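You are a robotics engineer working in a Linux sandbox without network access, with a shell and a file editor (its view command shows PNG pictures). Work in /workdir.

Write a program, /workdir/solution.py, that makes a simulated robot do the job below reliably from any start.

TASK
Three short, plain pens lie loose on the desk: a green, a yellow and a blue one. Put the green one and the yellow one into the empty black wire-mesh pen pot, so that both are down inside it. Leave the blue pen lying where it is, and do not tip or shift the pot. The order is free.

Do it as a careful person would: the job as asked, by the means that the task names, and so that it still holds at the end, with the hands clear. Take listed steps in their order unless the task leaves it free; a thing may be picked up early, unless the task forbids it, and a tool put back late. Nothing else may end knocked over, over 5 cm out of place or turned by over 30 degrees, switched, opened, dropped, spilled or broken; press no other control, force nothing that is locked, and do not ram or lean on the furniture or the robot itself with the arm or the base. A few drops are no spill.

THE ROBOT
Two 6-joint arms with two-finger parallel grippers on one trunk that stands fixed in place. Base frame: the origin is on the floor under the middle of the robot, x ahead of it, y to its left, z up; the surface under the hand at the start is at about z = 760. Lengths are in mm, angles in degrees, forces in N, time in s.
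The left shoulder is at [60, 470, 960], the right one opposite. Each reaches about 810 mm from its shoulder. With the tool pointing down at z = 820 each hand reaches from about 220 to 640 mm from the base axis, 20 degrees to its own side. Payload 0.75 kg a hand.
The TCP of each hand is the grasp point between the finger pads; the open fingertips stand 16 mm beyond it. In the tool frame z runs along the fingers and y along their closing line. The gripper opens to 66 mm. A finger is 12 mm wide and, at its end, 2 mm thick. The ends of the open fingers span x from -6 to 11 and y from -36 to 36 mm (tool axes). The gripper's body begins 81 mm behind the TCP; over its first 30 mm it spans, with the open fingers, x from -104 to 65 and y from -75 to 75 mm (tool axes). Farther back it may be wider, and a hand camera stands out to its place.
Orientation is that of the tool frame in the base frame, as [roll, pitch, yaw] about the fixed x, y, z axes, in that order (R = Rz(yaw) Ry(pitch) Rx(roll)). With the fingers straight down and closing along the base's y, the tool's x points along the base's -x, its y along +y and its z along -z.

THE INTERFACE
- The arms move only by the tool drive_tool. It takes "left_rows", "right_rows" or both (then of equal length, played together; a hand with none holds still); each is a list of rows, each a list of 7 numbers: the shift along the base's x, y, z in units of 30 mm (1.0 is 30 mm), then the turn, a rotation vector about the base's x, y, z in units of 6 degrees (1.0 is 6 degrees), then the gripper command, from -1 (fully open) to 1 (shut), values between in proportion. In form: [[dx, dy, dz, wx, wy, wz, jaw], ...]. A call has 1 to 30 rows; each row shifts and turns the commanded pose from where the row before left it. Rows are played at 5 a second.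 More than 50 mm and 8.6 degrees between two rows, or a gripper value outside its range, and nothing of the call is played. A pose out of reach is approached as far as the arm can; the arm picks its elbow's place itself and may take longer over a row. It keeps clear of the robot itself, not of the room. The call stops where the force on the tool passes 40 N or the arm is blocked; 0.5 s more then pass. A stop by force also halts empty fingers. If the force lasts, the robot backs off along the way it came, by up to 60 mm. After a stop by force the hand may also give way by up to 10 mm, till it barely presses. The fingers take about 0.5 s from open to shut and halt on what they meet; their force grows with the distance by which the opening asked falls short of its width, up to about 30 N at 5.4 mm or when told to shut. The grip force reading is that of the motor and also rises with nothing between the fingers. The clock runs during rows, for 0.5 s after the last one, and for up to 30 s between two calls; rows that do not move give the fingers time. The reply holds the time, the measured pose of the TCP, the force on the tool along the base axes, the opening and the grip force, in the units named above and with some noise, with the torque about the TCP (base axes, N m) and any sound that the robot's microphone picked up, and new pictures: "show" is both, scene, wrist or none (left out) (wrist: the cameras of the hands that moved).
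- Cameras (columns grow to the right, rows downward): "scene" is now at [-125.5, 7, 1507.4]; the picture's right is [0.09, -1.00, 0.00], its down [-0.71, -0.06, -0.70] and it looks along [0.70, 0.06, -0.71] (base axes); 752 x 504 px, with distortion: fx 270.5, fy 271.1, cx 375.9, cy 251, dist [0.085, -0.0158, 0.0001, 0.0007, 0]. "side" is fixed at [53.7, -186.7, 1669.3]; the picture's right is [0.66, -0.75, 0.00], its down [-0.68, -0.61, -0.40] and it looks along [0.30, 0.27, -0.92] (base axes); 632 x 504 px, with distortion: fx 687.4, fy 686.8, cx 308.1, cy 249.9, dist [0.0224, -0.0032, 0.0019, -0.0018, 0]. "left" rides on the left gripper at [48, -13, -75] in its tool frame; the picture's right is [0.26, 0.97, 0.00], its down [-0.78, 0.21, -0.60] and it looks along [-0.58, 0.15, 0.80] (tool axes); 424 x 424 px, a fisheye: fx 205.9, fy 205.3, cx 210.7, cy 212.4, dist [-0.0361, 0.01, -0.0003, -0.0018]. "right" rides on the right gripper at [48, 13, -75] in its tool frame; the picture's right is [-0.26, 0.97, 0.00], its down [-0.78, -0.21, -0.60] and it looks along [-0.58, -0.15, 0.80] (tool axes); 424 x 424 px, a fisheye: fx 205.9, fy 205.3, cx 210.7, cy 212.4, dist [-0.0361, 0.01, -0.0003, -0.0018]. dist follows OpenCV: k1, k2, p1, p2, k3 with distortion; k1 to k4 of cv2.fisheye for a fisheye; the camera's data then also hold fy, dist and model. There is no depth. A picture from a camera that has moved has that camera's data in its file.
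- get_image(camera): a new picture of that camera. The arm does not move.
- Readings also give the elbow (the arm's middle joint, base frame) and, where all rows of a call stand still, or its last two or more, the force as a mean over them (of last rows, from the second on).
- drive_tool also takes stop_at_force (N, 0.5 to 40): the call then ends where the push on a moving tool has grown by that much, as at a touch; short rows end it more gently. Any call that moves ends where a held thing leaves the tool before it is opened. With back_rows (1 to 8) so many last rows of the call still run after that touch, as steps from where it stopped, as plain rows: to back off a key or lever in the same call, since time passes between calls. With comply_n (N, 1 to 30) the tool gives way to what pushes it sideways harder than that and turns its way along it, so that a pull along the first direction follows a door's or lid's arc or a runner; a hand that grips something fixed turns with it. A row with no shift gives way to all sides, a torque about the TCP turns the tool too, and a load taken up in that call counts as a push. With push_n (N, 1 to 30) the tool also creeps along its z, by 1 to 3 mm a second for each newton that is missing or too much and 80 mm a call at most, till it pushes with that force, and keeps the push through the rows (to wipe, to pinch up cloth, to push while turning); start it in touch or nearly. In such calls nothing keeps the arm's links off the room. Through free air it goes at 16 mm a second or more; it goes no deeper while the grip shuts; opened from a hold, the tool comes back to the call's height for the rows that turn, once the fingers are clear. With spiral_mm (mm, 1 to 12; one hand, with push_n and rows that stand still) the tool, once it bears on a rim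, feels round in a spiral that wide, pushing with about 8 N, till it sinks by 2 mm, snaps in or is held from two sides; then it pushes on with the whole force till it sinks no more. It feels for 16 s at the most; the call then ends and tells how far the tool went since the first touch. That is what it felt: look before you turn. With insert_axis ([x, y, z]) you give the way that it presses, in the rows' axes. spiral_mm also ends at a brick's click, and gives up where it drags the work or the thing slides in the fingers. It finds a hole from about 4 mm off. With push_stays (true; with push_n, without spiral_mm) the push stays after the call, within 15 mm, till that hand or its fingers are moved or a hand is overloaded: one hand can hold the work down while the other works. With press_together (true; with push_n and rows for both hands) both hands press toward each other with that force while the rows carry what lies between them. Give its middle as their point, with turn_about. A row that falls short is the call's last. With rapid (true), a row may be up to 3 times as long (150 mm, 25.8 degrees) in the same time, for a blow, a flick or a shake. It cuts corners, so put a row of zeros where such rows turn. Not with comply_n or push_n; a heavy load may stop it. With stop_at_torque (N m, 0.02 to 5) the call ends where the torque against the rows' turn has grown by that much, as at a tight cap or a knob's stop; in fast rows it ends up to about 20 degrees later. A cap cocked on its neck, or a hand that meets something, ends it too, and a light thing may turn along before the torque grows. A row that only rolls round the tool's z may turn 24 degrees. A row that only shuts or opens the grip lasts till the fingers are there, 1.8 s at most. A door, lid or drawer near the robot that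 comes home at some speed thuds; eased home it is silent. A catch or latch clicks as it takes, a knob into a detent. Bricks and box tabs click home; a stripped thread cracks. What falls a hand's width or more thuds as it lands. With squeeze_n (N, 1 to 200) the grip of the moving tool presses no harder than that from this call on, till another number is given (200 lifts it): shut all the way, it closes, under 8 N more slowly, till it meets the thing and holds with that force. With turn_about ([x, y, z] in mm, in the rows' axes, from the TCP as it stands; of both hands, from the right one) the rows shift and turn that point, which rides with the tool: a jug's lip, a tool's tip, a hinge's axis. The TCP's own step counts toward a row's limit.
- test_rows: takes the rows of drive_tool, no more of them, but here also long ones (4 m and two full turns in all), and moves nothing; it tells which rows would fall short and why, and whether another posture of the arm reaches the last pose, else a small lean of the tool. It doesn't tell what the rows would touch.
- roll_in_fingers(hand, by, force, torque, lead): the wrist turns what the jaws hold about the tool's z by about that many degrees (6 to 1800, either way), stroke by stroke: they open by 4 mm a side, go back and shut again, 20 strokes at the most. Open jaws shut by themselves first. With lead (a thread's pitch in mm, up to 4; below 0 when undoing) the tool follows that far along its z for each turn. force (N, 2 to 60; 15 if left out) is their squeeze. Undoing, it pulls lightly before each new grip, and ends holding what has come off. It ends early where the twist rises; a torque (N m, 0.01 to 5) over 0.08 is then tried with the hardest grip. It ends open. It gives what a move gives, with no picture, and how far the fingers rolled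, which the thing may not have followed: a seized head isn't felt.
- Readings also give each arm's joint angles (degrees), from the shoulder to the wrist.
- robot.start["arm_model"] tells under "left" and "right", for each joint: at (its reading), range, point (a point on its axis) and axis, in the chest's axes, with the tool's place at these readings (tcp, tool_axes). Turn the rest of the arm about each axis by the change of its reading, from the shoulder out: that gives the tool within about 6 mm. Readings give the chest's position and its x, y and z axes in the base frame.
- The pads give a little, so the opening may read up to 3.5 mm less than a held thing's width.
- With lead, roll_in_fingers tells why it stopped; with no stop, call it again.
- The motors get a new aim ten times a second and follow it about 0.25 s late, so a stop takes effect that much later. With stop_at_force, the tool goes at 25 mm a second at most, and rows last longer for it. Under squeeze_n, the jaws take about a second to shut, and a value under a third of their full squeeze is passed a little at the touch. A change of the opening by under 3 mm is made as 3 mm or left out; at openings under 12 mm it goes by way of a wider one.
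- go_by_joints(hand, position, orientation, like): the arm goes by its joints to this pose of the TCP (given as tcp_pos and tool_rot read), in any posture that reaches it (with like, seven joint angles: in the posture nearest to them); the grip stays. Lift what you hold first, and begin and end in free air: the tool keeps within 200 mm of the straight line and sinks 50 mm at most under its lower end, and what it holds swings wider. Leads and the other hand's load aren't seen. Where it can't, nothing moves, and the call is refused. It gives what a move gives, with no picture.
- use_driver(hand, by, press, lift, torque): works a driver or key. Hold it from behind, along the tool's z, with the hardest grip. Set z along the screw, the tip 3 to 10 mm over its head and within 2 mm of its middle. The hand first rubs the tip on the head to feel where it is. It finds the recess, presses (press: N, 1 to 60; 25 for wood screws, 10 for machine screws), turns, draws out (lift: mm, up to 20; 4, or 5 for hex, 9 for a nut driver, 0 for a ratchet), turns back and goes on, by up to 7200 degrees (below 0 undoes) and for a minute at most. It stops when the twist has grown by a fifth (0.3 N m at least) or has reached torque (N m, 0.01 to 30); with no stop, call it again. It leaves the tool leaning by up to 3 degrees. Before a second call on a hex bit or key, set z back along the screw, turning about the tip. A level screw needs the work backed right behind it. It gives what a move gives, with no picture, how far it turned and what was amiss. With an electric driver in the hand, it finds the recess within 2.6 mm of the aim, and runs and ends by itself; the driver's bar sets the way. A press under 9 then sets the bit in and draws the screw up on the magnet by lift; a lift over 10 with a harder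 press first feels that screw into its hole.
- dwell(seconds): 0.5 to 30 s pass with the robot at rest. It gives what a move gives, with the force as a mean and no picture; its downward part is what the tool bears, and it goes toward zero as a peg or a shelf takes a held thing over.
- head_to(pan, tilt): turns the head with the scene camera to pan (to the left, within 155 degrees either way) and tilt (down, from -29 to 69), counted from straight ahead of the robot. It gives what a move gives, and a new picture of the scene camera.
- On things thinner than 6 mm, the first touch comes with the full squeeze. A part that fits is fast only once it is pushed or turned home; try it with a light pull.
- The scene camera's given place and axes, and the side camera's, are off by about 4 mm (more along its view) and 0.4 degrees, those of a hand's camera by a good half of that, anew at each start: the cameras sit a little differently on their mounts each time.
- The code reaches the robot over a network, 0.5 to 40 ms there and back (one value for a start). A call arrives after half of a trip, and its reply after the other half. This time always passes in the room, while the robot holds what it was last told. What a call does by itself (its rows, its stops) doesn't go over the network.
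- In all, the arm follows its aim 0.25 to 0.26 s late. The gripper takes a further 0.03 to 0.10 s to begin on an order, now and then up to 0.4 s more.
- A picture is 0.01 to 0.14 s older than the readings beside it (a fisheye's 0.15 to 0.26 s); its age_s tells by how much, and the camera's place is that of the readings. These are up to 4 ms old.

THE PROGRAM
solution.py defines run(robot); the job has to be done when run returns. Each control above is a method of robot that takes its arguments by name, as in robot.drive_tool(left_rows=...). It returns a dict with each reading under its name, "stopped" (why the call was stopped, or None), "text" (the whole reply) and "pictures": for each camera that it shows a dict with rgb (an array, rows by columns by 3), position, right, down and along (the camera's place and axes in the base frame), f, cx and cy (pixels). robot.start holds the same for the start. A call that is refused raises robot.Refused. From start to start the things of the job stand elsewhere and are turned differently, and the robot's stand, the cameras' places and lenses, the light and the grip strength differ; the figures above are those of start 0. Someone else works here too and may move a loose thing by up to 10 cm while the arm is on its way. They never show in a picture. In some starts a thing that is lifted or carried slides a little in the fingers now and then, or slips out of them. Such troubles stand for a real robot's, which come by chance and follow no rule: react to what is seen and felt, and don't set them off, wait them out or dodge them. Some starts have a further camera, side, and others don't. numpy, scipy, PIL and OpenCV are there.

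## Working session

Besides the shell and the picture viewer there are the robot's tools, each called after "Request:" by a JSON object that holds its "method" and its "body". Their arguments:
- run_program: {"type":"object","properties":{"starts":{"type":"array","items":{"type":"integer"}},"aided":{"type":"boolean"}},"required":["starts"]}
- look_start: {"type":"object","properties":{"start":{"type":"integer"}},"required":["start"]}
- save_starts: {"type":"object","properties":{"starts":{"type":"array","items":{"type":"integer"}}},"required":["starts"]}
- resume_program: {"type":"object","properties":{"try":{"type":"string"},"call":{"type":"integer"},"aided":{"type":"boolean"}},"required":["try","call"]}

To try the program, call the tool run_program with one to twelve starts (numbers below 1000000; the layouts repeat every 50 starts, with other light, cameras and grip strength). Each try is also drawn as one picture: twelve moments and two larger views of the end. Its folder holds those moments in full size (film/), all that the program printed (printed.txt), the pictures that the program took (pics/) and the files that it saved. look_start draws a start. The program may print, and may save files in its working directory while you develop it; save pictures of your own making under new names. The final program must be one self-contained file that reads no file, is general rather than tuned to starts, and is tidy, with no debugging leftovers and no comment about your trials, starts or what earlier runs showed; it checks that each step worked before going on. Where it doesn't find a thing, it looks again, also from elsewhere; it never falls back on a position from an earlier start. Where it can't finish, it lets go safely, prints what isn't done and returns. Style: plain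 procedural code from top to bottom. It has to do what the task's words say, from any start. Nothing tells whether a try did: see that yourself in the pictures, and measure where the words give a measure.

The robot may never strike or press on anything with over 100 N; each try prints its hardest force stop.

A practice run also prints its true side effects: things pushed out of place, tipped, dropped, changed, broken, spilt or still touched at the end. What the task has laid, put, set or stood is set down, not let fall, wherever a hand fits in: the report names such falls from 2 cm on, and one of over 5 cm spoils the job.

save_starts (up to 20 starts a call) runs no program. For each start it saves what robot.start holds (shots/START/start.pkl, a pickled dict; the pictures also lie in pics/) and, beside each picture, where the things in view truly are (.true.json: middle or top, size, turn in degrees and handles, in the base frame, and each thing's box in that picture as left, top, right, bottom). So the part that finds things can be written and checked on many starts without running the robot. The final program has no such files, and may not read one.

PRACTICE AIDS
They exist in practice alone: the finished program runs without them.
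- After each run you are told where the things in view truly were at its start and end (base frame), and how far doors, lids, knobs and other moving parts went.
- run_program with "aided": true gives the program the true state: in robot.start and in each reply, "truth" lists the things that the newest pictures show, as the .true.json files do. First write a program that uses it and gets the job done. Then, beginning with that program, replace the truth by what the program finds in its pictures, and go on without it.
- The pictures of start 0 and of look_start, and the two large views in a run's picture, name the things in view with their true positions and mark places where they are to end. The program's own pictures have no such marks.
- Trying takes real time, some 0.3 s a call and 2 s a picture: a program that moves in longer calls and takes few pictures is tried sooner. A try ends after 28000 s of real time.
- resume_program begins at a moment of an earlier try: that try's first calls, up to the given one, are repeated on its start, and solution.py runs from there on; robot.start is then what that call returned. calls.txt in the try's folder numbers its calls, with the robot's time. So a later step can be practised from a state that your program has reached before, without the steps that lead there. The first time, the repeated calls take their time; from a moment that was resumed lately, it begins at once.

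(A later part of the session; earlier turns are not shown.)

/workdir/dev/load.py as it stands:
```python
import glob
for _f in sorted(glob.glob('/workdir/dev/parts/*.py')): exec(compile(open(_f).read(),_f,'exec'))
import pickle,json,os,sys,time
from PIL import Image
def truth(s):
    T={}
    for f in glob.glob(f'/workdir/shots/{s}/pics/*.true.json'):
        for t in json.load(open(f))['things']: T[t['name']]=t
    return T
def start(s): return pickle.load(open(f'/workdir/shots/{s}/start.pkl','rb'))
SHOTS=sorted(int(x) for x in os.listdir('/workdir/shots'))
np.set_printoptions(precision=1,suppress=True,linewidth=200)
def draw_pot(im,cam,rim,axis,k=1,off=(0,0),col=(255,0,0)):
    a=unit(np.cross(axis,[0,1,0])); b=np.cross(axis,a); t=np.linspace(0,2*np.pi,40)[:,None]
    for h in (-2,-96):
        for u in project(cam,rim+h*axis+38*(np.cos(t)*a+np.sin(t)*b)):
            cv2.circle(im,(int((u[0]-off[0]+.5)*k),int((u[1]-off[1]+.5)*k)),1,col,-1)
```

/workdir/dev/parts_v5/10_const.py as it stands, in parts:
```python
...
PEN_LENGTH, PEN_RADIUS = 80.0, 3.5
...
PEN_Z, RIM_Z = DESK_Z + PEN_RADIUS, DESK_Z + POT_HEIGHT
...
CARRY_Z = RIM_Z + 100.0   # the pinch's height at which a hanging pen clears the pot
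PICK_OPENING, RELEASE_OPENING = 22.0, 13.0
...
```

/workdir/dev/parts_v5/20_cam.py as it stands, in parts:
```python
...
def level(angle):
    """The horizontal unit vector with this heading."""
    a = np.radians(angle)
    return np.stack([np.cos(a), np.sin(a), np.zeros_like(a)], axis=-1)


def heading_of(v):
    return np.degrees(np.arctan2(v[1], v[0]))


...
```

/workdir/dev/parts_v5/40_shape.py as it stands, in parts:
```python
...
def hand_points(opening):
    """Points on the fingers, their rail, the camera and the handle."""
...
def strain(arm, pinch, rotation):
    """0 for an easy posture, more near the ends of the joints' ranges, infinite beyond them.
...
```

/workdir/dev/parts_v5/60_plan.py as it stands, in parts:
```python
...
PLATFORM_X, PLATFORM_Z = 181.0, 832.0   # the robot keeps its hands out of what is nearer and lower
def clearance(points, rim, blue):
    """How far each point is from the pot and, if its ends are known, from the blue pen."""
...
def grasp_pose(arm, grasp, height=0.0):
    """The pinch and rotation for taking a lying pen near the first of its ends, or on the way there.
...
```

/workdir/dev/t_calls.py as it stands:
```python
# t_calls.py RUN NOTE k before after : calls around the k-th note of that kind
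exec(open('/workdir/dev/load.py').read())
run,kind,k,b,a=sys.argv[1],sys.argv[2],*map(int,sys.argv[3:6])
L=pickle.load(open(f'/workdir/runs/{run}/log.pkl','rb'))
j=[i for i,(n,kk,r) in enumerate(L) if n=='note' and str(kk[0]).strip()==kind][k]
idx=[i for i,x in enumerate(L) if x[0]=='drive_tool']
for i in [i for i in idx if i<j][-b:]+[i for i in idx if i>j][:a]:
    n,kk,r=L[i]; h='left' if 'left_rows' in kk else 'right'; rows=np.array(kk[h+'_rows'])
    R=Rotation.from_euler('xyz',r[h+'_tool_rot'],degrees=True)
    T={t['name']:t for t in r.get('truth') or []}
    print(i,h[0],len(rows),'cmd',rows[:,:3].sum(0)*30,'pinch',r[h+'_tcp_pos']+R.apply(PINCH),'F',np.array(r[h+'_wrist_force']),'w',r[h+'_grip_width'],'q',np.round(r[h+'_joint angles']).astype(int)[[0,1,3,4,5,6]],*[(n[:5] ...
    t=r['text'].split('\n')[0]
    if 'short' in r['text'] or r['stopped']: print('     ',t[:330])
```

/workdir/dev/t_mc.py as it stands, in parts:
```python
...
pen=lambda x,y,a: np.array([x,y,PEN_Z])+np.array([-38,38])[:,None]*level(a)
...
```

Request:
{"method": "run_program", "body": {"starts": [52,302,155,67,163,252,352,2], "aided": true}}

```text
start 52: the program ran to its end; ended at 268 s after 144 calls; force stops 0; side effects: none; picture: runs/030_start52/film.png
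truly, at the start (base frame, mm): green mini pen middle [450.0, -120.0, 763.0], turned -70.0 degrees; pen pot middle [387.0, 57.0, 809.0], turned 92.0 degrees; yellow mini pen middle [450.0, 120.0, 763.0], turned -110.0 degrees; blue mini pen middle [450.0, 220.0, 763.0], turned -110.0 degrees; floral pocket mirror middle [591.0, -145.0, 765.0], turned -130.0 degrees; grey floral bag clip lever middle [620.0, -232.0, 781.0], turned to -0.0 degrees (shut 0.0, open 20.0); grey floral bag clip middle [622.0, -230.0, 775.0], turned -55.0 degrees; lemon print bag clip lever middle [627.0, -268.0, 781.0], turned to -0.0 degrees (shut 0.0, open 20.0); lemon print bag clip middle [630.0, -267.0, 775.0], turned -69.0 degrees; paste brush middle [373.0, 400.0, 765.0], turned -90.0 degrees; order pad middle [635.0, 40.0, 764.0], turned -86.0 degrees; pink flower magnet middle [688.0, -202.0, 783.0], turned -90.0 degrees; yellow flower magnet middle [686.0, -226.0, 783.0], turned -90.0 degrees; cream note card middle [590.0, 190.0, 761.0], turned -90.0 degrees
truly, at the end (base frame, mm): green mini pen middle [387.0, 57.0, 783.0], turned 153.0 degrees; pen pot middle [387.0, 57.0, 809.0], turned 92.0 degrees; yellow mini pen middle [381.0, 54.0, 787.0], turned -179.0 degrees; paste brush middle [373.0, 400.0, 765.0], turned -90.0 degrees; blue mini pen middle [450.0, 220.0, 763.0], turned -110.0 degrees; ink pad lid middle [584.0, 380.0, 775.0], turned to -0.0 degrees (shut 0.0, open 178.0); ink pad middle [584.0, 380.0, 767.0], turned -90.0 degrees; long marker cap middle [621.0, -368.0, 775.0], turned 83.0 degrees; lemon print bag clip lever middle [627.0, -268.0, 781.0], turned to -0.0 degrees (shut 0.0, open 20.0); grey floral bag clip lever middle [620.0, -232.0, 781.0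], turned to -0.0 degrees (shut 0.0, open 20.0); rubber stamp middle [600.0, 490.0, 799.0], turned -90.0 degrees; cream note card middle [590.0, 190.0, 761.0], turned -90.0 degrees; lemon print bag clip middle [630.0, -267.0, 775.0], turned -69.0 degrees; grey floral bag clip middle [622.0, -230.0, 775.0], turned -55.0 degrees; paper flower middle [640.0, 285.0, 760.0], turned -80.0 degrees; lilac crystal pen middle [655.0, -352.0, 774.0], turned 85.0 degrees
truly, parts that move: grey floral bag clip lever turns from 0 (shut) to 20 (open) degrees: -0 at the start, -0 to -0 on the way, -0 at the end; lemon print bag clip lever turns from 0 (shut) to 20 (open) degrees: -0 at the start, -0 to -0 on the way, -0 at the end; ink pad lid turns from 0 (shut) to 178 (open) degrees: -0 at the start, -0 to -0 on the way, -0 at the end; top left drawer cabinet drawer slides from 0 (shut) to 315 (open) mm: 0 at the start, 0 to 0 on the way, 0 at the end
Done: the green and the yellow pen are in the pot.

start 302: the program ran to its end; ended at 403 s after 179 calls; force stops 0; side effects: none; picture: runs/030_start302/film.png
truly, at the start (base frame, mm): green mini pen middle [450.0, -120.0, 763.0], turned -70.0 degrees; pen pot middle [387.0, 57.0, 809.0], turned 92.0 degrees; yellow mini pen middle [450.0, 120.0, 763.0], turned -110.0 degrees; blue mini pen middle [450.0, 220.0, 763.0], turned -110.0 degrees; floral pocket mirror middle [591.0, -145.0, 765.0], turned -130.0 degrees; cream note card middle [590.0, 190.0, 761.0], turned -90.0 degrees; paste brush middle [373.0, 400.0, 765.0], turned -90.0 degrees; lemon print bag clip lever middle [627.0, -268.0, 781.0], turned to -0.0 degrees (shut 0.0, open 20.0); order pad middle [635.0, 40.0, 764.0],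 turned -86.0 degrees; ink pad lid middle [584.0, 380.0, 775.0], turned to -0.0 degrees (shut 0.0, open 178.0); paper flower middle [640.0, 285.0, 760.0], turned -80.0 degrees; ink pad middle [584.0, 380.0, 767.0], turned -90.0 degrees
truly, at the end (base frame, mm): green mini pen middle [381.0, 58.0, 785.0], turned 116.0 degrees; pen pot middle [387.0, 57.0, 809.0], turned 92.0 degrees; yellow mini pen middle [437.0, 98.0, 763.0], turned -117.0 degrees; paste brush middle [373.0, 400.0, 765.0], turned -90.0 degrees; blue mini pen middle [450.0, 220.0, 763.0], turned -110.0 degrees; ink pad lid middle [584.0, 380.0, 775.0], turned to -0.0 degrees (shut 0.0, open 178.0); ink pad middle [584.0, 380.0, 767.0], turned -90.0 degrees; lemon print bag clip lever middle [627.0, -268.0, 781.0], turned to -0.0 degrees (shut 0.0, open 20.0); grey floral bag clip lever middle [620.0, -232.0, 781.0], turned to -0.0 degrees (shut 0.0, open 20.0); rubber stamp middle [600.0, 490.0, 799.0], turned -90.0 degrees; cream note card middle [590.0, 190.0, 761.0], turned -90.0 degrees; paper flower middle [640.0, 285.0, 760.0], turned -80.0 degrees; floral pocket mirror middle [591.0, -145.0, 765.0], turned -130.0 degrees; lilac crystal pen middle [655.0, -352.0, 774.0], turned 85.0 degrees; white pencil middle [675.0, -363.0, 774.0], turned 83.0 degrees; teal highlighter middle [679.0, -320.0, 776.0], turned 82.0 degrees
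truly, parts that move: lemon print bag clip lever turns from 0 (shut) to 20 (open) degrees: -0 at the start, -0 to -0 on the way, -0 at the end; ink pad lid turns from 0 (shut) to 178 (open) degrees: -0 at the start, -0 to -0 on the way, -0 at the end; correction tape supply reel turns from 0 (shut) to 360 (open) degrees: -0 at the start, -0 to -0 on the way, -0 at the end; grey floral bag clip lever turns from 0 (shut) to 20 (open) degrees: -0 at the start, -0 to -0 on the way, -0 at the end; top left drawer cabinet drawer slides from 0 (shut) to 315 (open) mm: 0 at the start, 0 to 0 on the way, 0 at the end
Looking again: the fingers have missed the yellow pen.
Looking again: neither hand gets at the yellow pen.
Looking again: neither hand gets at the yellow pen.
Looking again: neither hand gets at the yellow pen.
Looking again: neither hand gets at the yellow pen.
Looking again: neither hand gets at the yellow pen.
Looking again: neither hand gets at the yellow pen.
Looking again: neither hand gets at the yellow pen.
Looking again: neither hand gets at the yellow pen.
Looking again: neither hand gets at the yellow pen.
Looking again: neither hand gets at the yellow pen.
Looking again: neither hand gets at the yellow pen.
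Looking again: neither hand gets at the yellow pen.
Not done: the yellow pen isn't seen in the pot.

start 155: the program ran to its end; ended at 264 s after 140 calls; force stops 0; side effects: none; picture: runs/030_start155/film.png
truly, at the start (base frame, mm): green mini pen middle [450.0, -70.0, 763.0], turned -70.0 degrees; pen pot middle [399.0, 99.0, 809.0], turned 75.0 degrees; yellow mini pen middle [450.0, 170.0, 763.0], turned -110.0 degrees; blue mini pen middle [450.0, 270.0, 763.0], turned -110.0 degrees; floral pocket mirror middle [591.0, -95.0, 765.0], turned -130.0 degrees; paste brush middle [373.0, 450.0, 765.0], turned -90.0 degrees; grey floral bag clip lever middle [620.0, -182.0, 781.0], turned to -0.0 degrees (shut 0.0, open 20.0); grey floral bag clip middle [622.0, -180.0, 775.0], turned -55.0 degrees; cream note card middle [590.0, 240.0, 761.0], turned -90.0 degrees
truly, at the end (base frame, mm): green mini pen middle [414.0, 117.0, 803.0], turned 165.0 degrees; pen pot middle [399.0, 99.0, 809.0], turned 75.0 degrees; yellow mini pen middle [399.0, 99.0, 783.0], turned -5.0 degrees; paste brush middle [373.0, 450.0, 765.0], turned -90.0 degrees; blue mini pen middle [450.0, 270.0, 763.0], turned -110.0 degrees; ink pad lid middle [584.0, 430.0, 775.0], turned to -0.0 degrees (shut 0.0, open 178.0); ink pad middle [584.0, 430.0, 767.0], turned -90.0 degrees; cream note card middle [590.0, 240.0, 761.0], turned -90.0 degrees; long marker cap middle [621.0, -318.0, 775.0], turned 83.0 degrees; paper flower middle [640.0, 335.0, 760.0], turned -80.0 degrees; lemon print bag clip lever middle [627.0, -218.0, 781.0], turned to -0.0 degrees (shut 0.0, open 20.0); lemon print bag clip middle [630.0, -217.0, 775.0], turned -69.0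 degrees; grey floral bag clip lever middle [620.0, -182.0, 781.0], turned to -0.0 degrees (shut 0.0, open 20.0); rubber stamp middle [600.0, 540.0, 799.0], turned -90.0 degrees; grey floral bag clip middle [622.0, -180.0, 775.0], turned -55.0 degrees; lilac crystal pen middle [655.0, -302.0, 774.0], turned 85.0 degrees
truly, parts that move: grey floral bag clip lever turns from 0 (shut) to 20 (open) degrees: -0 at the start, -0 to -0 on the way, -0 at the end; ink pad lid turns from 0 (shut) to 178 (open) degrees: -0 at the start, -0 to -0 on the way, -0 at the end; lemon print bag clip lever turns from 0 (shut) to 20 (open) degrees: -0 at the start, -0 to -0 on the way, -0 at the end; top left drawer cabinet drawer slides from 0 (shut) to 315 (open) mm: 0 at the start, 0 to 0 on the way, 0 at the end
Done: the green and the yellow pen are in the pot.

start 67: the program ran to its end; ended at 276 s after 143 calls; force stops 0; side effects: none; picture: runs/030_start67/film.png
truly, at the start (base frame, mm): green mini pen middle [450.0, -70.0, 763.0], turned -70.0 degrees; pen pot middle [387.0, 5.0, 809.0], turned 21.0 degrees; yellow mini pen middle [450.0, 170.0, 763.0], turned -110.0 degrees; blue mini pen middle [450.0, 270.0, 763.0], turned -110.0 degrees; cream note card middle [590.0, 240.0, 761.0], turned -90.0 degrees; paste brush middle [373.0, 450.0, 765.0], turned -90.0 degrees; order pad middle [635.0, 90.0, 764.0], turned -86.0 degrees; ink pad lid middle [584.0, 430.0, 775.0], turned to -0.0 degrees (shut 0.0, open 178.0); paper flower middle [640.0, 335.0, 760.0], turned -80.0 degrees; ink pad middle [584.0, 430.0, 767.0], turned -90.0 degrees; green note card middle [690.0, 240.0, 761.0], turned -90.0 degrees; floral pocket mirror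 middle [591.0, -95.0, 765.0], turned -130.0 degrees
truly, at the end (base frame, mm): green mini pen middle [381.0, 8.0, 786.0], turned 22.0 degrees; pen pot middle [387.0, 5.0, 809.0], turned 21.0 degrees; yellow mini pen middle [390.0, 7.0, 785.0], turned 51.0 degrees; paste brush middle [373.0, 450.0, 765.0], turned -90.0 degrees; blue mini pen middle [450.0, 270.0, 763.0], turned -110.0 degrees; ink pad lid middle [584.0, 430.0, 775.0], turned to -0.0 degrees (shut 0.0, open 178.0); ink pad middle [584.0, 430.0, 767.0], turned -90.0 degrees; cream note card middle [590.0, 240.0, 761.0], turned -90.0 degrees; long marker cap middle [621.0, -318.0, 775.0], turned 83.0 degrees; lemon print bag clip lever middle [627.0, -218.0, 781.0], turned to -0.0 degrees (shut 0.0, open 20.0); paper flower middle [640.0, 335.0, 760.0], turned -80.0 degrees; lemon print bag clip middle [630.0, -217.0, 775.0], turned -69.0 degrees; grey floral bag clip lever middle [620.0, -182.0, 781.0], turned to -0.0 degrees (shut 0.0, open 20.0); grey floral bag clip middle [622.0, -180.0, 775.0], turned -55.0 degrees; rubber stamp middle [600.0, 540.0, 799.0], turned -90.0 degrees; lilac crystal pen middle [655.0, -302.0, 774.0], turned 85.0 degrees
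truly, parts that move: ink pad lid turns from 0 (shut) to 178 (open) degrees: -0 at the start, -0 to -0 on the way, -0 at the end; lemon print bag clip lever turns from 0 (shut) to 20 (open) degrees: -0 at the start, -0 to -0 on the way, -0 at the end; grey floral bag clip lever turns from 0 (shut) to 20 (open) degrees: -0 at the start, -0 to -0 on the way, -0 at the end; top left drawer cabinet drawer slides from 0 (shut) to 315 (open) mm: 0 at the start, 0 to 0 on the way, 0 at the end
Done: the green and the yellow pen are in the pot.

start 163: the program ran to its end; ended at 325 s after 180 calls; force stops 0; side effects: none; picture: runs/030_start163/film.png
truly, at the start (base frame, mm): green mini pen middle [400.0, -170.0, 763.0], turned -70.0 degrees; pen pot middle [320.0, -90.0, 809.0], turned 48.0 degrees; yellow mini pen middle [400.0, 70.0, 763.0], turned -110.0 degrees; floral pocket mirror middle [541.0, -195.0, 765.0], turned -130.0 degrees; grey floral bag clip lever middle [569.0, -282.0, 781.0], turned to -0.0 degrees (shut 0.0, open 20.0); blue mini pen middle [400.0, 170.0, 763.0], turned -110.0 degrees; lemon print bag clip lever middle [577.0, -318.0, 781.0], turned to -0.0 degrees (shut 0.0, open 20.0); lemon print bag clip middle [580.0, -317.0, 775.0], turned -69.0 degrees; long marker cap middle [571.0, -418.0, 775.0], turned 83.0 degrees; floral click pen middle [616.0, -356.0, 774.0], turned 85.0 degrees; teal highlighter middle [629.0, -371.0, 776.0], turned 82.0 degrees; mint sticky note pad middle [654.0, -267.0, 774.0], turned -85.0 degrees; correction tape supply reel middle [641.0, -334.0, 775.0], turned to -0.0 degrees (shut 0.0, open 360.0); flower charm middle [668.0, -273.0, 785.0], turned -90.0 degrees; lilac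 crystal pen middle [605.0, -402.0, 774.0], turned 85.0 degrees; cream note card middle [540.0, 140.0, 761.0], turned -90.0 degrees
truly, at the end (base frame, mm): green mini pen middle [315.0, -86.0, 787.0], turned 18.0 degrees; pen pot middle [320.0, -90.0, 809.0], turned 48.0 degrees; yellow mini pen middle [320.0, -90.0, 783.0], turned 33.0 degrees; paste brush middle [323.0, 350.0, 765.0], turned -90.0 degrees; blue mini pen middle [400.0, 170.0, 763.0], turned -110.0 degrees; ink pad lid middle [534.0, 330.0, 775.0], turned to -0.0 degrees (shut 0.0, open 178.0); ink pad middle [534.0, 330.0, 767.0], turned -90.0 degrees; grey floral bag clip lever middle [569.0, -282.0, 781.0], turned to -0.0 degrees (shut 0.0, open 20.0); lemon print bag clip lever middle [577.0, -318.0, 781.0], turned to -0.0 degrees (shut 0.0, open 20.0); lemon print bag clip middle [580.0, -317.0, 775.0], turned -69.0 degrees; rubber stamp middle [550.0, 440.0, 799.0], turned -90.0 degrees; long marker cap middle [571.0, -418.0, 775.0], turned 83.0 degrees; floral pocket mirror middle [541.0, -195.0, 765.0], turned -130.0 degrees; lilac crystal pen middle [605.0, -402.0, 774.0], turned 85.0 degrees; teal highlighter middle [629.0, -371.0, 776.0], turned 82.0 degrees; floral click pen middle [616.0, -356.0, 774.0], turned 85.0 degrees
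truly, parts that move: grey floral bag clip lever turns from 0 (shut) to 20 (open) degrees: -0 at the start, -0 to -0 on the way, -0 at the end; lemon print bag clip lever turns from 0 (shut) to 20 (open) degrees: -0 at the start, -0 to -0 on the way, -0 at the end; correction tape supply reel turns from 0 (shut) to 360 (open) degrees: -0 at the start, -0 to -0 on the way, -0 at the end; ink pad lid turns from 0 (shut) to 178 (open) degrees: -0 at the start, -0 to -0 on the way, -0 at the end
Looking again: the right arm stopped: stopped in row 6 (right hand): the held thing left the tool; the commanded pose is now the measured one.
Done: the green and the yellow pen are in the pot.

start 252: the program ran to its end; ended at 272 s after 145 calls; force stops 0; side effects: none; picture: runs/030_start252/film.png
truly, at the start (base frame, mm): green mini pen middle [450.0, -120.0, 763.0], turned -70.0 degrees; pen pot middle [387.0, 57.0, 809.0], turned 92.0 degrees; yellow mini pen middle [450.0, 120.0, 763.0], turned -110.0 degrees; blue mini pen middle [450.0, 220.0, 763.0], turned -110.0 degrees; paste brush middle [373.0, 400.0, 765.0], turned -90.0 degrees; cream note card middle [590.0, 190.0, 761.0], turned -90.0 degrees; order pad middle [635.0, 40.0, 764.0], turned -86.0 degrees; floral pocket mirror middle [591.0, -145.0, 765.0], turned -130.0 degrees; ink pad lid middle [584.0, 380.0, 775.0], turned to -0.0 degrees (shut 0.0, open 178.0); paper flower middle [640.0, 285.0, 760.0], turned -80.0 degrees; ink pad middle [584.0, 380.0, 767.0], turned -90.0 degrees
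truly, at the end (base frame, mm): green mini pen middle [400.0, 79.0, 803.0], turned 163.0 degrees; pen pot middle [387.0, 57.0, 809.0], turned 92.0 degrees; yellow mini pen middle [387.0, 57.0, 783.0], turned 16.0 degrees; paste brush middle [373.0, 400.0, 765.0], turned -90.0 degrees; blue mini pen middle [450.0, 220.0, 763.0], turned -110.0 degrees; ink pad lid middle [584.0, 380.0, 775.0], turned to -0.0 degrees (shut 0.0, open 178.0); ink pad middle [584.0, 380.0, 767.0], turned -90.0 degrees; long marker cap middle [621.0, -368.0, 775.0], turned 83.0 degrees; lemon print bag clip lever middle [627.0, -268.0, 781.0], turned to -0.0 degrees (shut 0.0, open 20.0); rubber stamp middle [600.0, 490.0, 799.0], turned -90.0 degrees; cream note card middle [590.0, 190.0, 761.0], turned -90.0 degrees; grey floral bag clip lever middle [619.0, -232.0, 781.0], turned to -0.0 degrees (shut 0.0, open 20.0); lemon print bag clip middle [630.0, -267.0, 775.0], turned -69.0 degrees; grey floral bag clip middle [621.0, -230.0, 775.0], turned -55.0 degrees; paper flower middle [640.0, 285.0, 760.0], turned -80.0 degrees; lilac crystal pen middle [655.0, -352.0, 774.0], turned 85.0 degrees
truly, parts that move: ink pad lid turns from 0 (shut) to 178 (open) degrees: -0 at the start, -0 to -0 on the way, -0 at the end; lemon print bag clip lever turns from 0 (shut) to 20 (open) degrees: -0 at the start, -0 to -0 on the way, -0 at the end; grey floral bag clip lever turns from 0 (shut) to 20 (open) degrees: -0 at the start, -0 to -0 on the way, -0 at the end; correction tape supply reel turns from 0 (shut) to 360 (open) degrees: -0 at the start, -0 to -0 on the way, -0 at the end; top left drawer cabinet drawer slides from 0 (shut) to 315 (open) mm: 0 at the start, 0 to 0 on the way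, 0 at the end
Done: the green and the yellow pen are in the pot.

start 352: the program ran to its end; ended at 345 s after 184 calls; force stops 0; side effects: none; picture: runs/030_start352/film.png
truly, at the start (base frame, mm): green mini pen middle [450.0, -120.0, 763.0], turned -70.0 degrees; pen pot middle [387.0, 57.0, 809.0], turned 92.0 degrees; yellow mini pen middle [450.0, 120.0, 763.0], turned -110.0 degrees; blue mini pen middle [450.0, 220.0, 763.0], turned -110.0 degrees; floral pocket mirror middle [591.0, -145.0, 765.0], turned -130.0 degrees; lemon print bag clip lever middle [627.0, -268.0, 781.0], turned to -0.0 degrees (shut 0.0, open 20.0); paste brush middle [373.0, 400.0, 765.0], turned -90.0 degrees; order pad middle [635.0, 40.0, 764.0], turned -86.0 degrees
truly, at the end (base frame, mm): green mini pen middle [398.0, 80.0, 804.0], turned 164.0 degrees; pen pot middle [386.0, 57.0, 809.0], turned 92.0 degrees; yellow mini pen middle [385.0, 57.0, 783.0], turned -3.0 degrees; paste brush middle [373.0, 400.0, 765.0], turned -90.0 degrees; blue mini pen middle [450.0, 220.0, 763.0], turned -110.0 degrees; ink pad lid middle [584.0, 380.0, 775.0], turned to -0.0 degrees (shut 0.0, open 178.0); ink pad middle [584.0, 380.0, 767.0], turned -90.0 degrees; lemon print bag clip lever middle [627.0, -268.0, 781.0], turned to -0.0 degrees (shut 0.0, open 20.0); grey floral bag clip lever middle [620.0, -232.0, 781.0], turned to -0.0 degrees (shut 0.0, open 20.0); rubber stamp middle [600.0, 490.0, 799.0], turned -90.0 degrees; cream note card middle [590.0, 190.0, 761.0], turned -90.0 degrees; floral pocket mirror middle [591.0, -145.0, 765.0], turned -130.0 degrees; lilac crystal pen middle [655.0, -352.0, 774.0], turned 85.0 degrees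; paper flower middle [640.0, 285.0, 760.0], turned -80.0 degrees; white pencil middle [675.0, -363.0, 774.0], turned 83.0 degrees; teal highlighter middle [679.0, -320.0, 776.0], turned 82.0 degrees
truly, parts that move: lemon print bag clip lever turns from 0 (shut) to 20 (open) degrees: -0 at the start, -0 to -0 on the way, -0 at the end; ink pad lid turns from 0 (shut) to 178 (open) degrees: -0 at the start, -0 to -0 on the way, -0 at the end; correction tape supply reel turns from 0 (shut) to 360 (open) degrees: -0 at the start, -0 to -0 on the way, -0 at the end; grey floral bag clip lever turns from 0 (shut) to 20 (open) degrees: -0 at the start, -0 to -0 on the way, -0 at the end; top left drawer cabinet drawer slides from 0 (shut) to 315 (open) mm: 0 at the start, 0 to 0 on the way, 0 at the end
Looking again: the left arm stopped: stopped in row 4 (left hand): the held thing left the tool; the commanded pose is now the measured one.
Done: the green and the yellow pen are in the pot.

start 2: the program ran to its end; ended at 274 s after 145 calls; force stops 0; side effects: none; picture: runs/030_start2/film.png
truly, at the start (base frame, mm): green mini pen middle [450.0, -120.0, 763.0], turned -70.0 degrees; pen pot middle [387.0, 57.0, 809.0], turned 92.0 degrees; yellow mini pen middle [450.0, 120.0, 763.0], turned -110.0 degrees; blue mini pen middle [450.0, 220.0, 763.0], turned -110.0 degrees; paste brush middle [373.0, 400.0, 765.0], turned -90.0 degrees; floral pocket mirror middle [591.0, -145.0, 765.0], turned -130.0 degrees; cream note card middle [590.0, 190.0, 761.0], turned -90.0 degrees; lemon print bag clip lever middle [627.0, -268.0, 781.0], turned to -0.0 degrees (shut 0.0, open 20.0); lemon print bag clip middle [630.0, -267.0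, 775.0], turned -69.0 degrees; order pad middle [635.0, 40.0, 764.0], turned -86.0 degrees; ink pad lid middle [584.0, 380.0, 775.0], turned to -0.0 degrees (shut 0.0, open 178.0); ink pad middle [584.0, 380.0, 767.0], turned -90.0 degrees; paper flower middle [640.0, 285.0, 760.0], turned -80.0 degrees; pink flower magnet middle [688.0, -202.0, 783.0], turned -90.0 degrees
truly, at the end (base frame, mm): green mini pen middle [387.0, 57.0, 783.0], turned 153.0 degrees; pen pot middle [387.0, 57.0, 809.0], turned 92.0 degrees; yellow mini pen middle [381.0, 51.0, 786.0], turned 75.0 degrees; paste brush middle [373.0, 400.0, 765.0], turned -90.0 degrees; blue mini pen middle [450.0, 220.0, 763.0], turned -110.0 degrees; ink pad lid middle [584.0, 380.0, 775.0], turned to -0.0 degrees (shut 0.0, open 178.0); ink pad middle [584.0, 380.0, 767.0], turned -90.0 degrees; long marker cap middle [621.0, -368.0, 775.0], turned 83.0 degrees; cream note card middle [590.0, 190.0, 761.0], turned -90.0 degrees; rubber stamp middle [600.0, 490.0, 799.0], turned -90.0 degrees; lemon print bag clip lever middle [627.0, -268.0, 781.0], turned to -0.0 degrees (shut 0.0, open 20.0); grey floral bag clip lever middle [620.0, -232.0, 781.0], turned to -0.0 degrees (shut 0.0, open 20.0); paper flower middle [640.0, 285.0, 760.0], turned -80.0 degrees; lilac crystal pen middle [655.0, -352.0, 774.0], turned 85.0 degrees; floral pocket mirror middle [591.0, -145.0, 765.0], turned -130.0 degrees; white pencil middle [675.0, -363.0, 774.0], turned 83.0 degrees
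truly, parts that move: lemon print bag clip lever turns from 0 (shut) to 20 (open) degrees: -0 at the start, -0 to -0 on the way, -0 at the end; ink pad lid turns from 0 (shut) to 178 (open) degrees: -0 at the start, -0 to -0 on the way, -0 at the end; grey floral bag clip lever turns from 0 (shut) to 20 (open) degrees: -0 at the start, -0 to -0 on the way, -0 at the end; correction tape supply reel turns from 0 (shut) to 360 (open) degrees: -0 at the start, -0 to -0 on the way, -0 at the end; top left drawer cabinet drawer slides from 0 (shut) to 315 (open) mm: 0 at the start, 0 to 0 on the way, 0 at the end
Done: the green and the yellow pen are in the pot.
```

```bash
cd /workdir && python3 dev/summ.py 030; cat dev/t_sw.py; python3 dev/t_sw.py 030; grep -v "touch\|inside" runs/030_start302/notes.txt | sed -n 1,75p | cut -c1-220
```

```text
030_start2 pot(387,57) d0.0 gIN yIN blue d0 | w5.2 rel20/9 w5.2 w5.2 rel20/10
030_start52 pot(387,57) d0.0 gIN yIN blue d0 | w5.3 rel25/13 w5.0 w5.3 rel15/8
030_start67 pot(387,5) d0.0 gIN yIN blue d0 | w5.2 w5.2 rel15/5 w5.2 rel20/9
030_start155 pot(399,99) d0.0 gIN yIN blue d0 | w5.4 rel35/12 w5.1 w5.1 rel20/10
030_start163 pot(320,-90) d0.0 gIN yIN blue d0 | w5.3 w5.3 rel25/13 w5.3 T:right arm stopped: r6 held thing left tool;  w5.3 rel15/7
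030_start252 pot(387,57) d0.0 gIN yIN blue d0 | w5.3 rel35/11 w5.3 w5.3 rel15/6
030_start302 pot(387,57) d0.0 gIN y--OUT-- blue d0 | w5.4 rel25/13 T:fingers have missed yellow pen T:neither hand gets at yellow pen T:neither hand gets at yellow pen T:neither hand gets at yellow pen T:neither hand gets at yellow pen T:neither hand gets at yellow pen T:neither hand gets at yellow pen T:neither hand gets at yellow pen T:neither hand gets at yellow pen T:neither hand gets at yellow pen T:neither hand gets at yellow pen T:neither hand gets at yellow pen T:neither hand gets at yellow pen
030_start352 pot(387,57) d1.0 gIN yIN blue d0 | w5.2 rel40/16 w5.2 w5.2 T:left arm stopped: r4 held thing left tool; c w5.2 rel15/6
exec(open('/workdir/dev/load.py').read())
import glob
for run in sys.argv[1:]:
  for d in sorted(glob.glob(f'/workdir/runs/{run}*')):
    L=pickle.load(open(d+'/log.pkl','rb')); print(d[-12:]); g=None; on=False
    for n,k,r in L:
        if n=='note':
            if k[0]=='again': g=k[1]
            if str(k[0]).strip()=='eased' and abs(g['yaw'])>15: on=True; out=[]
            if k[0] in('ROUND','shut') and on: on=False; print('  ',int(g['tilt']),int(g['yaw']),int(g['roll']),*out)
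        elif on and n=='drive_tool':
            h='left' if 'left_rows' in k else 'right'
            T={t['name']:t for t in r.get('truth') or []}.get(g['colour']+' mini pen')
            if T and len(out)<9 and abs(np.array(k[h+'_rows'])[:,:3].sum(0)).max()<1.0:
                a=T['yaw']+90; e=np.array(T['centre'][:2])-40*np.array([np.cos(np.radians(a)),np.sin(np.radians(a))])
                out.append('w%.0f:%d(%d,%d)'%(r[h+'_grip_width'],a,*e))
030_start155
   32 -20 -8 w17:-20(412,183) w13:-20(412,182) w10:-20(411,181) w8:-22(410,180) w5:-38(414,182)
030_start163
   26 30 8 w17:20(362,-183) w13:19(361,-182) w11:22(360,-182) w6:52(363,-185) w6:52(363,-185) w5:51(362,-185)
s/030_start2
   32 -30 -8 w17:-20(412,133) w14:-20(411,131) w10:-23(412,132) w7:-49(414,135) w5:-50(415,134)
030_start252
   32 -30 -8 w17:-19(410,128) w14:-21(410,130) w10:-29(411,131) w6:-47(413,134) w5:-48(413,133)
030_start302
   32 -30 -8 w17:-20(411,132) w14:-19(411,130) w10:-22(409,129) w8:-30(411,131) w7:-33(411,131) w11:-33(412,132) w0:-35(412,128) w11:-35(409,126) w0:-34(409,127)
030_start352
   32 -30 -8 w17:-20(411,132) w14:-20(411,131) w10:-22(410,130) w7:-32(413,132) w7:-33(412,132) w11:-33(412,132) w5:-48(415,134)
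/030_start52
   32 -30 -8 w17:-20(412,133) w13:-20(410,131) w10:-33(412,133) w7:-47(414,134) w5:-50(414,134)
/030_start67
   38 20 -8 w17:20(412,-83) w14:19(412,-83) w10:18(410,-81) w7:34(413,-84) w5:36(414,-84)
mount left [ 0.3  0.7 -1.1] 0.97
mount right [ 0.1  0.9 -2.8] 0.8
ROUND 0
   pot [382.2  61.9 866.6] [ 0.1 -3.1] 0.8
   pot [388.9  55.7 860. ] [-0.8  0.1] 0.92
   pen green 0.31 ([ 409.  -133.2  763.5] 73.0 18.34)
   pen blue 0.02 None
option green right inset=9.0 tilt=38.0 yaw=0.0 roll=0.0 cost=0.07 gap=67.45 25.0 13.38 14.41
   pot [380.1  56.1 855.3] [ 0.6 -0.5] 0.85
   pen green 0.33 ([ 403.2 -135.6  763.5] 73.5 19.12)
   pen blue 0.02 None
again inset=9.0 tilt=38.0 yaw=0.0 roll=0.0 cost=0.23 gap=62.49 colour=green
pick 120.0 [-0.6 -0.8  0.6]
   pot [383.8  54.5 854.3] [0.5 0.4] 0.94
   pen green 0.36 ([ 405.2 -134.9  763.5] 75.0 18.78)
pick 60.0 [-0.9 -0.7 -3.2]
   pot [385.5  57.3 852.6] [0.2 0. ] 0.61
   pen green 0.38 ([ 405.2 -135.   763.5] 73.0 18.51)
pick 20.0 [-1.6 -1.5 -1.6]
   pen green 0.38 ([ 405.7 -134.4  763.5] 72.5 18.13)
   eased [ 414.8 -129.3  762.6] (-8.3 -6.9 6.4)
   grip 5.4 20.4
shut [ 1.2  2.9 -0.8] 9.0 5.4 (-1.7 -4.0 3.8)
   tip 0.38 48.0
   pot [383.4  54.6 866.8] [ 0.3 -0.3] 0.6
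release heading=-121.72 tilt=25.0 fall=13.38 cost=14.24
   pot [383.   55.5 866.3] [-0.2  0. ] 0.75
put 95.0 [382.7  55.5 866.4]
   tip 0.36 48.0
   offset [  6.8  11.1 -18.3] 13.38
   pot [382.8  55.6 865.9] [-0.4 -0.6] 0.71
put 55.0 [382.4  55.  866.1]
   tip 0.39 47.0
   offset [  6.3  10.2 -17.7] 13.5
   pot [385.3  56.8 863.7] [1.1 0.3] 0.69
put 22.0 [385.8  56.9 863.6]
down [-0.6 -0.7  0.4] [385.9  58.9 865.3] 0.47
ROUND 1
   pot [387.6  46.8 862.4] [-3.4  1.2] 0.87
   pot [381.4  52.7 861.9] [-0.5  0.2] 0.88
   pen yellow 0.51 ([406.7 128.9 763.5] 76.0 -21.02)
   pen blue 0.43 ([408.2 231.  763.5] 76.0 -21.2)
option yellow left inset=6.0 tilt=32.0 yaw=-30.0 roll=-8.0 cost=25.02 gap=14.26 20.0 9.26 9.26
   pot [384.8  59.8 856.3] [ 0.3 -0.9] 0.91
   pen yellow 0.45 ([409.8 133.8 763.5] 77.0 -20.18)
   pen blue 0.46 ([410.  233.8 763.5] 76.0 -20.16)
again inset=6.0 tilt=32.0 yaw=-30.0 roll=-8.0 cost=26.2 gap=13.8 colour=yellow
pick 120.0 [-3.1  0.6 -0.4]
   pot [382.7  53.8 856.5] [ 0.3 -0.1] 0.91
   pen yellow 0.51 ([409.5 130.9 763.5] 74.5 -20.81)
pick 60.0 [-0.4  1.2 -1.1]
   pot [381.3  54.3 855.9] [ 0.  -0.4] 0.87
   pen yellow 0.52 ([408.1 130.9 763.5] 74.5 -20.64)
pick 20.0 [-1.4  1.1 -0.5]
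   pen yellow 0.49 ([407.1 129.7 763.5] 75.5 -20.77)
   eased [416.8 126.6 764.7] (-3.3 6.2 8.3)
   grip 7.1 6.7
   grip 0.0 15.3
   grip 0.0 15.6
TROUBLE the fingers have missed the yellow pen
ROUND 2
   pot [384.8  54.2 865.6] [-0.9  0.2] 0.76
   pot [381.5  49.  863.7] [-0.5  0.6] 0.86
   pen yellow 0.46 ([395.9 107.5 763.5] 75.5 -28.12)
   pen blue 0.44 ([408.5 226.8 763.5] 77.0 -21.36)
TROUBLE neither hand gets at the yellow pen
ROUND 3
   pot [379.7  47.1 863.8] [-0.3  0.2] 0.85
   pot [380.6  51.9 863.8] [0.5 0.4] 0.89
   pen yellow 0.45 ([397.1 109.9 763.5] 77.0 -28.12)
   pen blue 0.44 ([410.1 229.8 763.5] 77.5 -21.4)
TROUBLE neither hand gets at the yellow pen
ROUND 4
   pot [382.7  55.3 865.8] [-0.4  0.6] 0.76
   pot [381.9  53.2 864.1] [0.1 0.3] 0.91
```

```bash
cd /workdir && cat dev/t_mc.py; cat dev/t_mc3.py; python3 dev/t_calls.py 030_start302 eased 1 3 12 yellow | cut -c1-260
```

```text
import sys,pickle,numpy as np,itertools
from multiprocessing import Pool
src=open('/workdir/solution.py').read().split('# ---- development logging')[0]
def note(*a): pass
exec(src)
L=pickle.load(open('/workdir/runs/027_start2/log.pkl','rb')); start=L[0][2]
arms=[new_arm(start,h) for h in('left','right')]
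pen=lambda x,y,a: np.array([x,y,PEN_Z])+np.array([-38,38])[:,None]*level(a)
def case(i):
    r=np.random.default_rng(i)
    while True:
        oy=r.choice([-50,0,50]); px=r.choice([400,450])
        rim=np.array([r.uniform(318,453),oy+r.uniform(-70,70),RIM_Z])
        blue=pen(px,oy+220,-20.)
        c=rim+r.uniform(45,170)*level(r.uniform(0,360))
        e=pen(c[0],c[1],r.uniform(0,360))
        pts=np.linspace(*e,17)
        if clearance(pts,rim,blue).min()>4.5 and 230<pts[:,0].min() and pts[:,0].max()<px+90: return e,rim,blue
def one(i):
    e,rim,blue=case(i)
    try: arm,g=choose(arms,'green',e,rim,blue); return i,e,rim,blue,arm['hand'],g
    except Trouble: return i,e,rim,blue,None,None
if __name__=='__main__':
    with Pool() as p: R=p.map(one,range(int(sys.argv[1])))
    pickle.dump(R,open('/workdir/dev/mc.pkl','wb'))
    bad=[x for x in R if x[4] is None]
    print(len(bad),'of',len(R),'infeasible; skewed',sum(abs(x[5]['yaw'])>15 for x in R if x[4]),'gap<8',sum(x[5]['gap']<8 for x in R if x[4]))
    import cv2
    im=np.full((900,900,3),255,np.uint8); P=lambda p:(int(450-2*p[1]),int(450-2*p[0]))
    cv2.circle(im,(450,450),80,(0,0,0),2)
    for i,e,rim,blue,h,g in R:
        if h is None: cv2.line(im,P(e[0]-rim),P(e[1]-rim),(0,0,255),2)
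        elif abs(g['yaw'])>15: cv2.line(im,P(e[0]-rim),P(e[1]-rim),(255,160,0),1)
    cv2.imwrite('/workdir/v/a.png',im)
    for i,e,rim,blue,h,g in bad[:25]: print(i,'pot',rim[:2].round(),'pen',e.mean(0)[:2].round(),round(heading_of(e[1]-e[0])%180),'gap',clearance(np.linspace(*e,17),rim,None).min().round(),'blue',clearance(np.linspace(*e,17),rim+999,blue).min().round())
exec(open('/workdir/dev/t_mc.py').read().split("if __name__")[0])
def three(a):
    px,oy,dx,dy=a; rim=np.array([px+dx,oy+dy,RIM_Z]); blue=pen(px,oy+220,-20.)
    col,e=('yellow',pen(px,oy+120,-20.)) if dy>0 else ('green',pen(px,oy-120,20.))
    if clearance(np.linspace(*e,17),rim,None).min()<6: return '  .  '
    try: arm,g=choose(arms,col,e,rim,blue); return '%d/%-2d'%(min(g['gap'],99),abs(g['yaw']))
    except Trouble: return ' XXX '
if __name__=='__main__':
    DX=range(-100,21,20); DY=(70,60,50,40,-40,-50,-60,-70)
    with Pool() as p:
        for px,oy in ((400,0),(450,50),(400,-50)):
            print(px,oy,'  ',*['%5d'%d for d in DX])
            O=p.map(three,[(px,oy,dx,dy) for dy in DY for dx in DX])
            for j,dy in enumerate(DY): print('%8d'%dy,*['%5s'%s for s in O[j*len(DX):(j+1)*len(DX)]])
151 l 3 cmd [-0.6 -0.6 -3. ] pinch [415.8 127.5 764.9] F [-7.8  9.6 11.6] w 21.8 q [ 39  31 114  84  11  89] ('pen p', [387.0, 57.0, 809.0], 760.0) ('yello', [450.0, 120.0, 763.0], 760.0)
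153 l 3 cmd [-0.6 -0.6 -3. ] pinch [416.5 126.8 764.4] F [-9.  12.1 16.6] w 21.8 q [ 39  31 114  86  11  87] ('pen p', [387.0, 57.0, 809.0], 760.0) ('yello', [450.0, 120.0, 763.0], 760.0)
155 l 1 cmd [0.  0.  5.8] pinch [416.8 126.6 764.7] F [-3.3  6.2  8.3] w 21.8 q [ 39  31 114  84  11  90] ('pen p', [387.0, 57.0, 809.0], 760.0) ('yello', [450.0, 120.0, 763.0], 760.0)
157 l 4 cmd [0. 0. 0.] pinch [415.9 125.3 764.8] F [-3.5  3.8  4.5] w 16.7 q [ 39  31 114  83  11  90] ('pen p', [387.0, 57.0, 809.0], 760.0) ('yello', [449.0, 119.0, 763.0], 759.0)
158 l 4 cmd [0. 0. 0.] pinch [416.  123.5 765.4] F [2.1 0.1 3.6] w 13.9 q [ 40  31 114  86  11  88] ('pen p', [387.0, 57.0, 809.0], 760.0) ('yello', [449.0, 117.0, 763.0], 759.0)
159 l 4 cmd [0. 0. 0.] pinch [415.7 124.3 764.9] F [-2.6  1.6  3.9] w 9.9 q [ 40  31 114  84  11  89] ('pen p', [387.0, 57.0, 809.0], 760.0) ('yello', [447.0, 115.0, 763.0], 760.0)
160 l 4 cmd [0. 0. 0.] pinch [415.7 124.1 765.1] F [-0.1  1.7  3.7] w 7.5 q [ 40  31 114  84  11  90] ('pen p', [387.0, 57.0, 809.0], 760.0) ('yello', [446.0, 111.0, 763.0], 760.0)
161 l 4 cmd [0. 0. 0.] pinch [415.7 123.9 765.2] F [-0.9  1.4  2.5] w 7.1 q [ 40  31 114  84  11  90] ('pen p', [387.0, 57.0, 809.0], 760.0) ('yello', [445.0, 110.0, 763.0], 760.0)
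163 l 4 cmd [0. 0. 0.] pinch [415.4 123.9 765. ] F [-0.2 -1.1  3.7] w 11.2 q [ 40  31 114  84  11  89] ('pen p', [387.0, 57.0, 809.0], 760.0) ('yello', [446.0, 111.0, 763.0], 759.0)
164 l 4 cmd [0. 0. 0.] pinch [416.6 122.2 768.9] F [-2.   2.6  7.9] w 0.0 q [ 40  31 114  86  11  88] ('pen p', [387.0, 57.0, 809.0], 760.0) ('yello', [445.0, 106.0, 763.0], 759.0)
166 l 4 cmd [0. 0. 0.] pinch [417.2 123.  768.2] F [0.1 0.4 5.3] w 10.9 q [ 40  31 114  87  11  87] ('pen p', [387.0, 57.0, 809.0], 760.0) ('yello', [442.0, 104.0, 763.0], 759.0)
167 l 4 cmd [0. 0. 0.] pinch [415.1 124.7 764.9] F [-2.4  4.   4. ] w 0.0 q [ 40  31 114  84  11  90] ('pen p', [387.0, 57.0, 809.0], 760.0) ('yello', [443.0, 105.0, 763.0], 759.0)
169 l 4 cmd [0. 0. 0.] pinch [413.  122.9 765.1] F [-4.1  4.7  8. ] w 21.1 q [ 40  31 114  83  11  90] ('pen p', [387.0, 57.0, 809.0], 760.0) ('yello', [437.0, 98.0, 763.0], 759.0)
171 l 6 cmd [ 0.4 -1.5 41.4] pinch [412.7 127.4 788.9] F [ 9.5 -6.9 -8.1] w 22.1 q [ 39  27 114  63  13 110] ('pen p', [387.0, 57.0, 809.0], 760.0) ('yello', [437.0, 98.0, 763.0], 759.0)
172 l 9 cmd [  0.2   0.7 171.4] pinch [415.8 125.6 956. ] F [  0.3   0.  -10.3] w 22.1 q [ 40   9 104  18  36 158] ('pen p', [387.0, 57.0, 809.0], 760.0) ('yello', [437.0, 98.0, 763.0], 759.0)
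```

```bash
cd /workdir && cat > dev/t_mc5.py <<'EOF'
exec(open('/workdir/dev/t_mc.py').read().split("if __name__")[0])
def plan_any(arm, ends, rim, blue, insets, tilts, yaws, rolls):
    body, best = hand_points(PICK_OPENING), None
    doubt = 0.05 * np.linalg.norm(body, axis=1)
    for inset, tilt, yaw, roll in itertools.product(insets,tilts,yaws,rolls):
        wedge = np.sin(np.radians(yaw)) / np.tan(np.radians(73.0 - abs(tilt)))
        cost = 35.0 * wedge ** 2 + (roll / 4) ** 2 + (yaw/10)**2
        if best and cost >= best["cost"]: continue
        grasp = {"ends": ends, "inset": inset, "tilt": tilt, "yaw": yaw, "roll": roll}
        way = np.array([grasp_pose(arm, grasp, height)[0] for height in (-6.0, 20.0, 40.0, 60.0, 90.0, 200.0)])
        pinch, rotation = grasp_pose(arm, grasp)
        points = way[:-1, None] + rotation.apply(body)
        gap = min(np.min(clearance(part, rim, blue) - doubt) for part in points)
        if yaw:
            swept = level(heading_of(ends[1] - ends[0]) + np.linspace(0.0, yaw, 4)[1:])
            tips = np.vstack([pinch + reach * swept for reach in np.linspace(-inset,80-inset,7)])
            gap = min(gap, clearance(tips, rim, blue).min() - PEN_RADIUS)
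        as_read = way[:-1, None] + (arm["lean"].inv() * rotation).apply(body)
        gap = min(gap, as_read[as_read[..., 2] < PLATFORM_Z, 0].min() - PLATFORM_X)
        if gap < 3.0: continue
        beyond = points[0, :, 0].max() - ends[:, 0].max()
        cost += max(18.0 - gap, 0.0) ** 2 / 8 + max(beyond - 40.0, 0.0) / 6
        cost += max(strain(arm, place, rotation) for place in (way[0], *way[4:], np.r_[pinch[:2], CARRY_Z]))
        if cost < (best["cost"] if best else np.inf): best = dict(grasp, cost=cost, gap=gap)
    return best
def anyg(e,rim,blue,*grid):
    o=[(g['cost'],arm['hand'],k,g) for arm in arms for k,t in enumerate((e,e[::-1])) for g in [plan_any(arm,t,rim,blue,*grid)] if g]
    return min(o,key=lambda x:x[0]) if o else None
GRID=((9.,25.,40.,55.,68.),(38.,26.,12.,0.,-12.),(0.,-10.,10.),(0.,-8.,8.))
def three(a):
    px,oy,dx,dy=a; rim=np.array([px+dx,oy+dy,RIM_Z]); blue=pen(px,oy+220,-20.)
    col,e=('yellow',pen(px,oy+120,-20.)) if dy>0 else ('green',pen(px,oy-120,20.))
    if clearance(np.linspace(*e,17),rim,None).min()<6: return '  .  '
    o=anyg(e,rim,blue,*GRID)
    if not o: return 'XXX'
    g=o[3]; return '%s%d i%d t%d y%d r%d g%d c%d'%(o[1][0],o[2],g['inset'],g['tilt'],g['yaw'],g['roll'],min(g['gap'],99),g['cost'])
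if __name__=='__main__':
    DX=range(-90,11,25); DY=(60,50,40,-40,-50,-60)
    with Pool() as p:
        for px,oy in ((400,0),(450,50),(450,0)):
            print(px,oy,'  ',*['%28d'%d for d in DX])
            O=p.map(three,[(px,oy,dx,dy) for dy in DY for dx in DX])
            for j,dy in enumerate(DY): print('%8d'%dy,*['%28s'%s for s in O[j*len(DX):(j+1)*len(DX)]])
EOF
time python3 dev/t_mc5.py
```

```text
400 0                             -90                          -65                          -40                          -15                           10
      60       l0 i68 t0 y0 r0 g14 c4  l0 i55 t-12 y10 r-8 g11 c16                          XXX     l0 i9 t38 y0 r-8 g11 c12       l0 i9 t38 y0 r0 g16 c0
      50       l0 i68 t0 y0 r0 g15 c4  l0 i68 t-12 y10 r-8 g20 c13     l0 i9 t38 y-10 r0 g9 c13       l0 i9 t38 y0 r0 g12 c3       l0 i9 t38 y0 r0 g24 c0
      40      l0 i55 t0 y10 r0 g14 c3  l0 i55 t-12 y10 r-8 g13 c12     l0 i9 t38 y-10 r0 g19 c5       l0 i9 t38 y0 r0 g22 c0       l0 i9 t38 y0 r0 g24 c0
     -40     r0 i55 t0 y-10 r0 g14 c3  r0 i55 t-12 y-10 r8 g13 c12      r0 i9 t38 y10 r0 g19 c5       r0 i9 t38 y0 r0 g22 c0       r0 i9 t38 y0 r0 g24 c0
     -50       r0 i68 t0 y0 r0 g15 c4  r0 i68 t-12 y-10 r8 g20 c13      r0 i9 t38 y10 r0 g9 c13       r0 i9 t38 y0 r0 g12 c3       r0 i9 t38 y0 r0 g24 c0
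     -60       r0 i68 t0 y0 r0 g14 c4  r0 i55 t-12 y-10 r8 g11 c16                          XXX      r0 i9 t38 y0 r8 g11 c12       r0 i9 t38 y0 r0 g16 c0
450 50                             -90                          -65                          -40                          -15                           10
      60       l0 i68 t0 y0 r0 g14 c7  l0 i55 t-12 y10 r-8 g11 c17                          XXX     l0 i9 t38 y10 r-8 g6 c26       l0 i9 t38 y0 r0 g16 c1
      50       l0 i68 t0 y0 r0 g15 c6  l0 i68 t-12 y10 r-8 g20 c16                          XXX       l0 i9 t38 y0 r0 g12 c4       l0 i9 t38 y0 r0 g24 c0
      40      l0 i55 t0 y10 r0 g14 c3  l0 i55 t-12 y10 r-8 g13 c14       l0 i9 t38 y0 r0 g8 c12       l0 i9 t38 y0 r0 g22 c0       l0 i9 t38 y0 r0 g32 c0
     -40   r0 i68 t12 y-10 r8 g13 c10      r0 i9 t38 y10 r0 g5 c25      r0 i9 t38 y10 r0 g19 c5       r0 i9 t38 y0 r0 g22 c0       r0 i9 t38 y0 r0 g32 c0
     -50   r0 i68 t12 y-10 r8 g10 c14                          XXX      r0 i9 t38 y10 r0 g9 c13       r0 i9 t38 y0 r0 g12 c3       r0 i9 t38 y0 r0 g24 c0
     -60    r0 i68 t12 y-10 r8 g6 c23                          XXX                          XXX      r0 i9 t38 y0 r8 g11 c11       r0 i9 t38 y0 r0 g16 c0
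450 0                             -90                          -65                          -40                          -15                           10
      60    l0 i55 t0 y10 r-8 g11 c12     l0 i68 t0 y10 r-8 g4 c34                          XXX     l0 i9 t38 y0 r-8 g11 c13       l0 i9 t38 y0 r0 g16 c0
      50     l0 i55 t0 y10 r-8 g17 c7     l0 i68 t0 y10 r-8 g4 c33     l0 i9 t38 y-10 r0 g9 c15       l0 i9 t38 y0 r0 g12 c3       l0 i9 t38 y0 r0 g24 c0
      40      l0 i55 t0 y10 r0 g14 c6     l0 i68 t0 y10 r-8 g6 c27     l0 i9 t38 y-10 r0 g19 c7       l0 i9 t38 y0 r0 g22 c0       l0 i9 t26 y0 r0 g17 c0
     -40     r0 i55 t0 y-10 r0 g14 c6     r0 i68 t0 y-10 r8 g6 c27      r0 i9 t38 y10 r0 g19 c7       r0 i9 t38 y0 r0 g22 c0       r0 i9 t26 y0 r0 g17 c0
     -50     r0 i55 t0 y-10 r8 g17 c7     r0 i68 t0 y-10 r8 g4 c33      r0 i9 t38 y10 r0 g9 c15       r0 i9 t38 y0 r0 g12 c3       r0 i9 t38 y0 r0 g24 c0
     -60    r0 i55 t0 y-10 r8 g11 c12     r0 i68 t0 y-10 r8 g4 c34                          XXX      r0 i9 t38 y0 r8 g11 c13       r0 i9 t38 y0 r0 g16 c0
real	0m52.812s
user	1m40.377s
sys	0m0.158s
```

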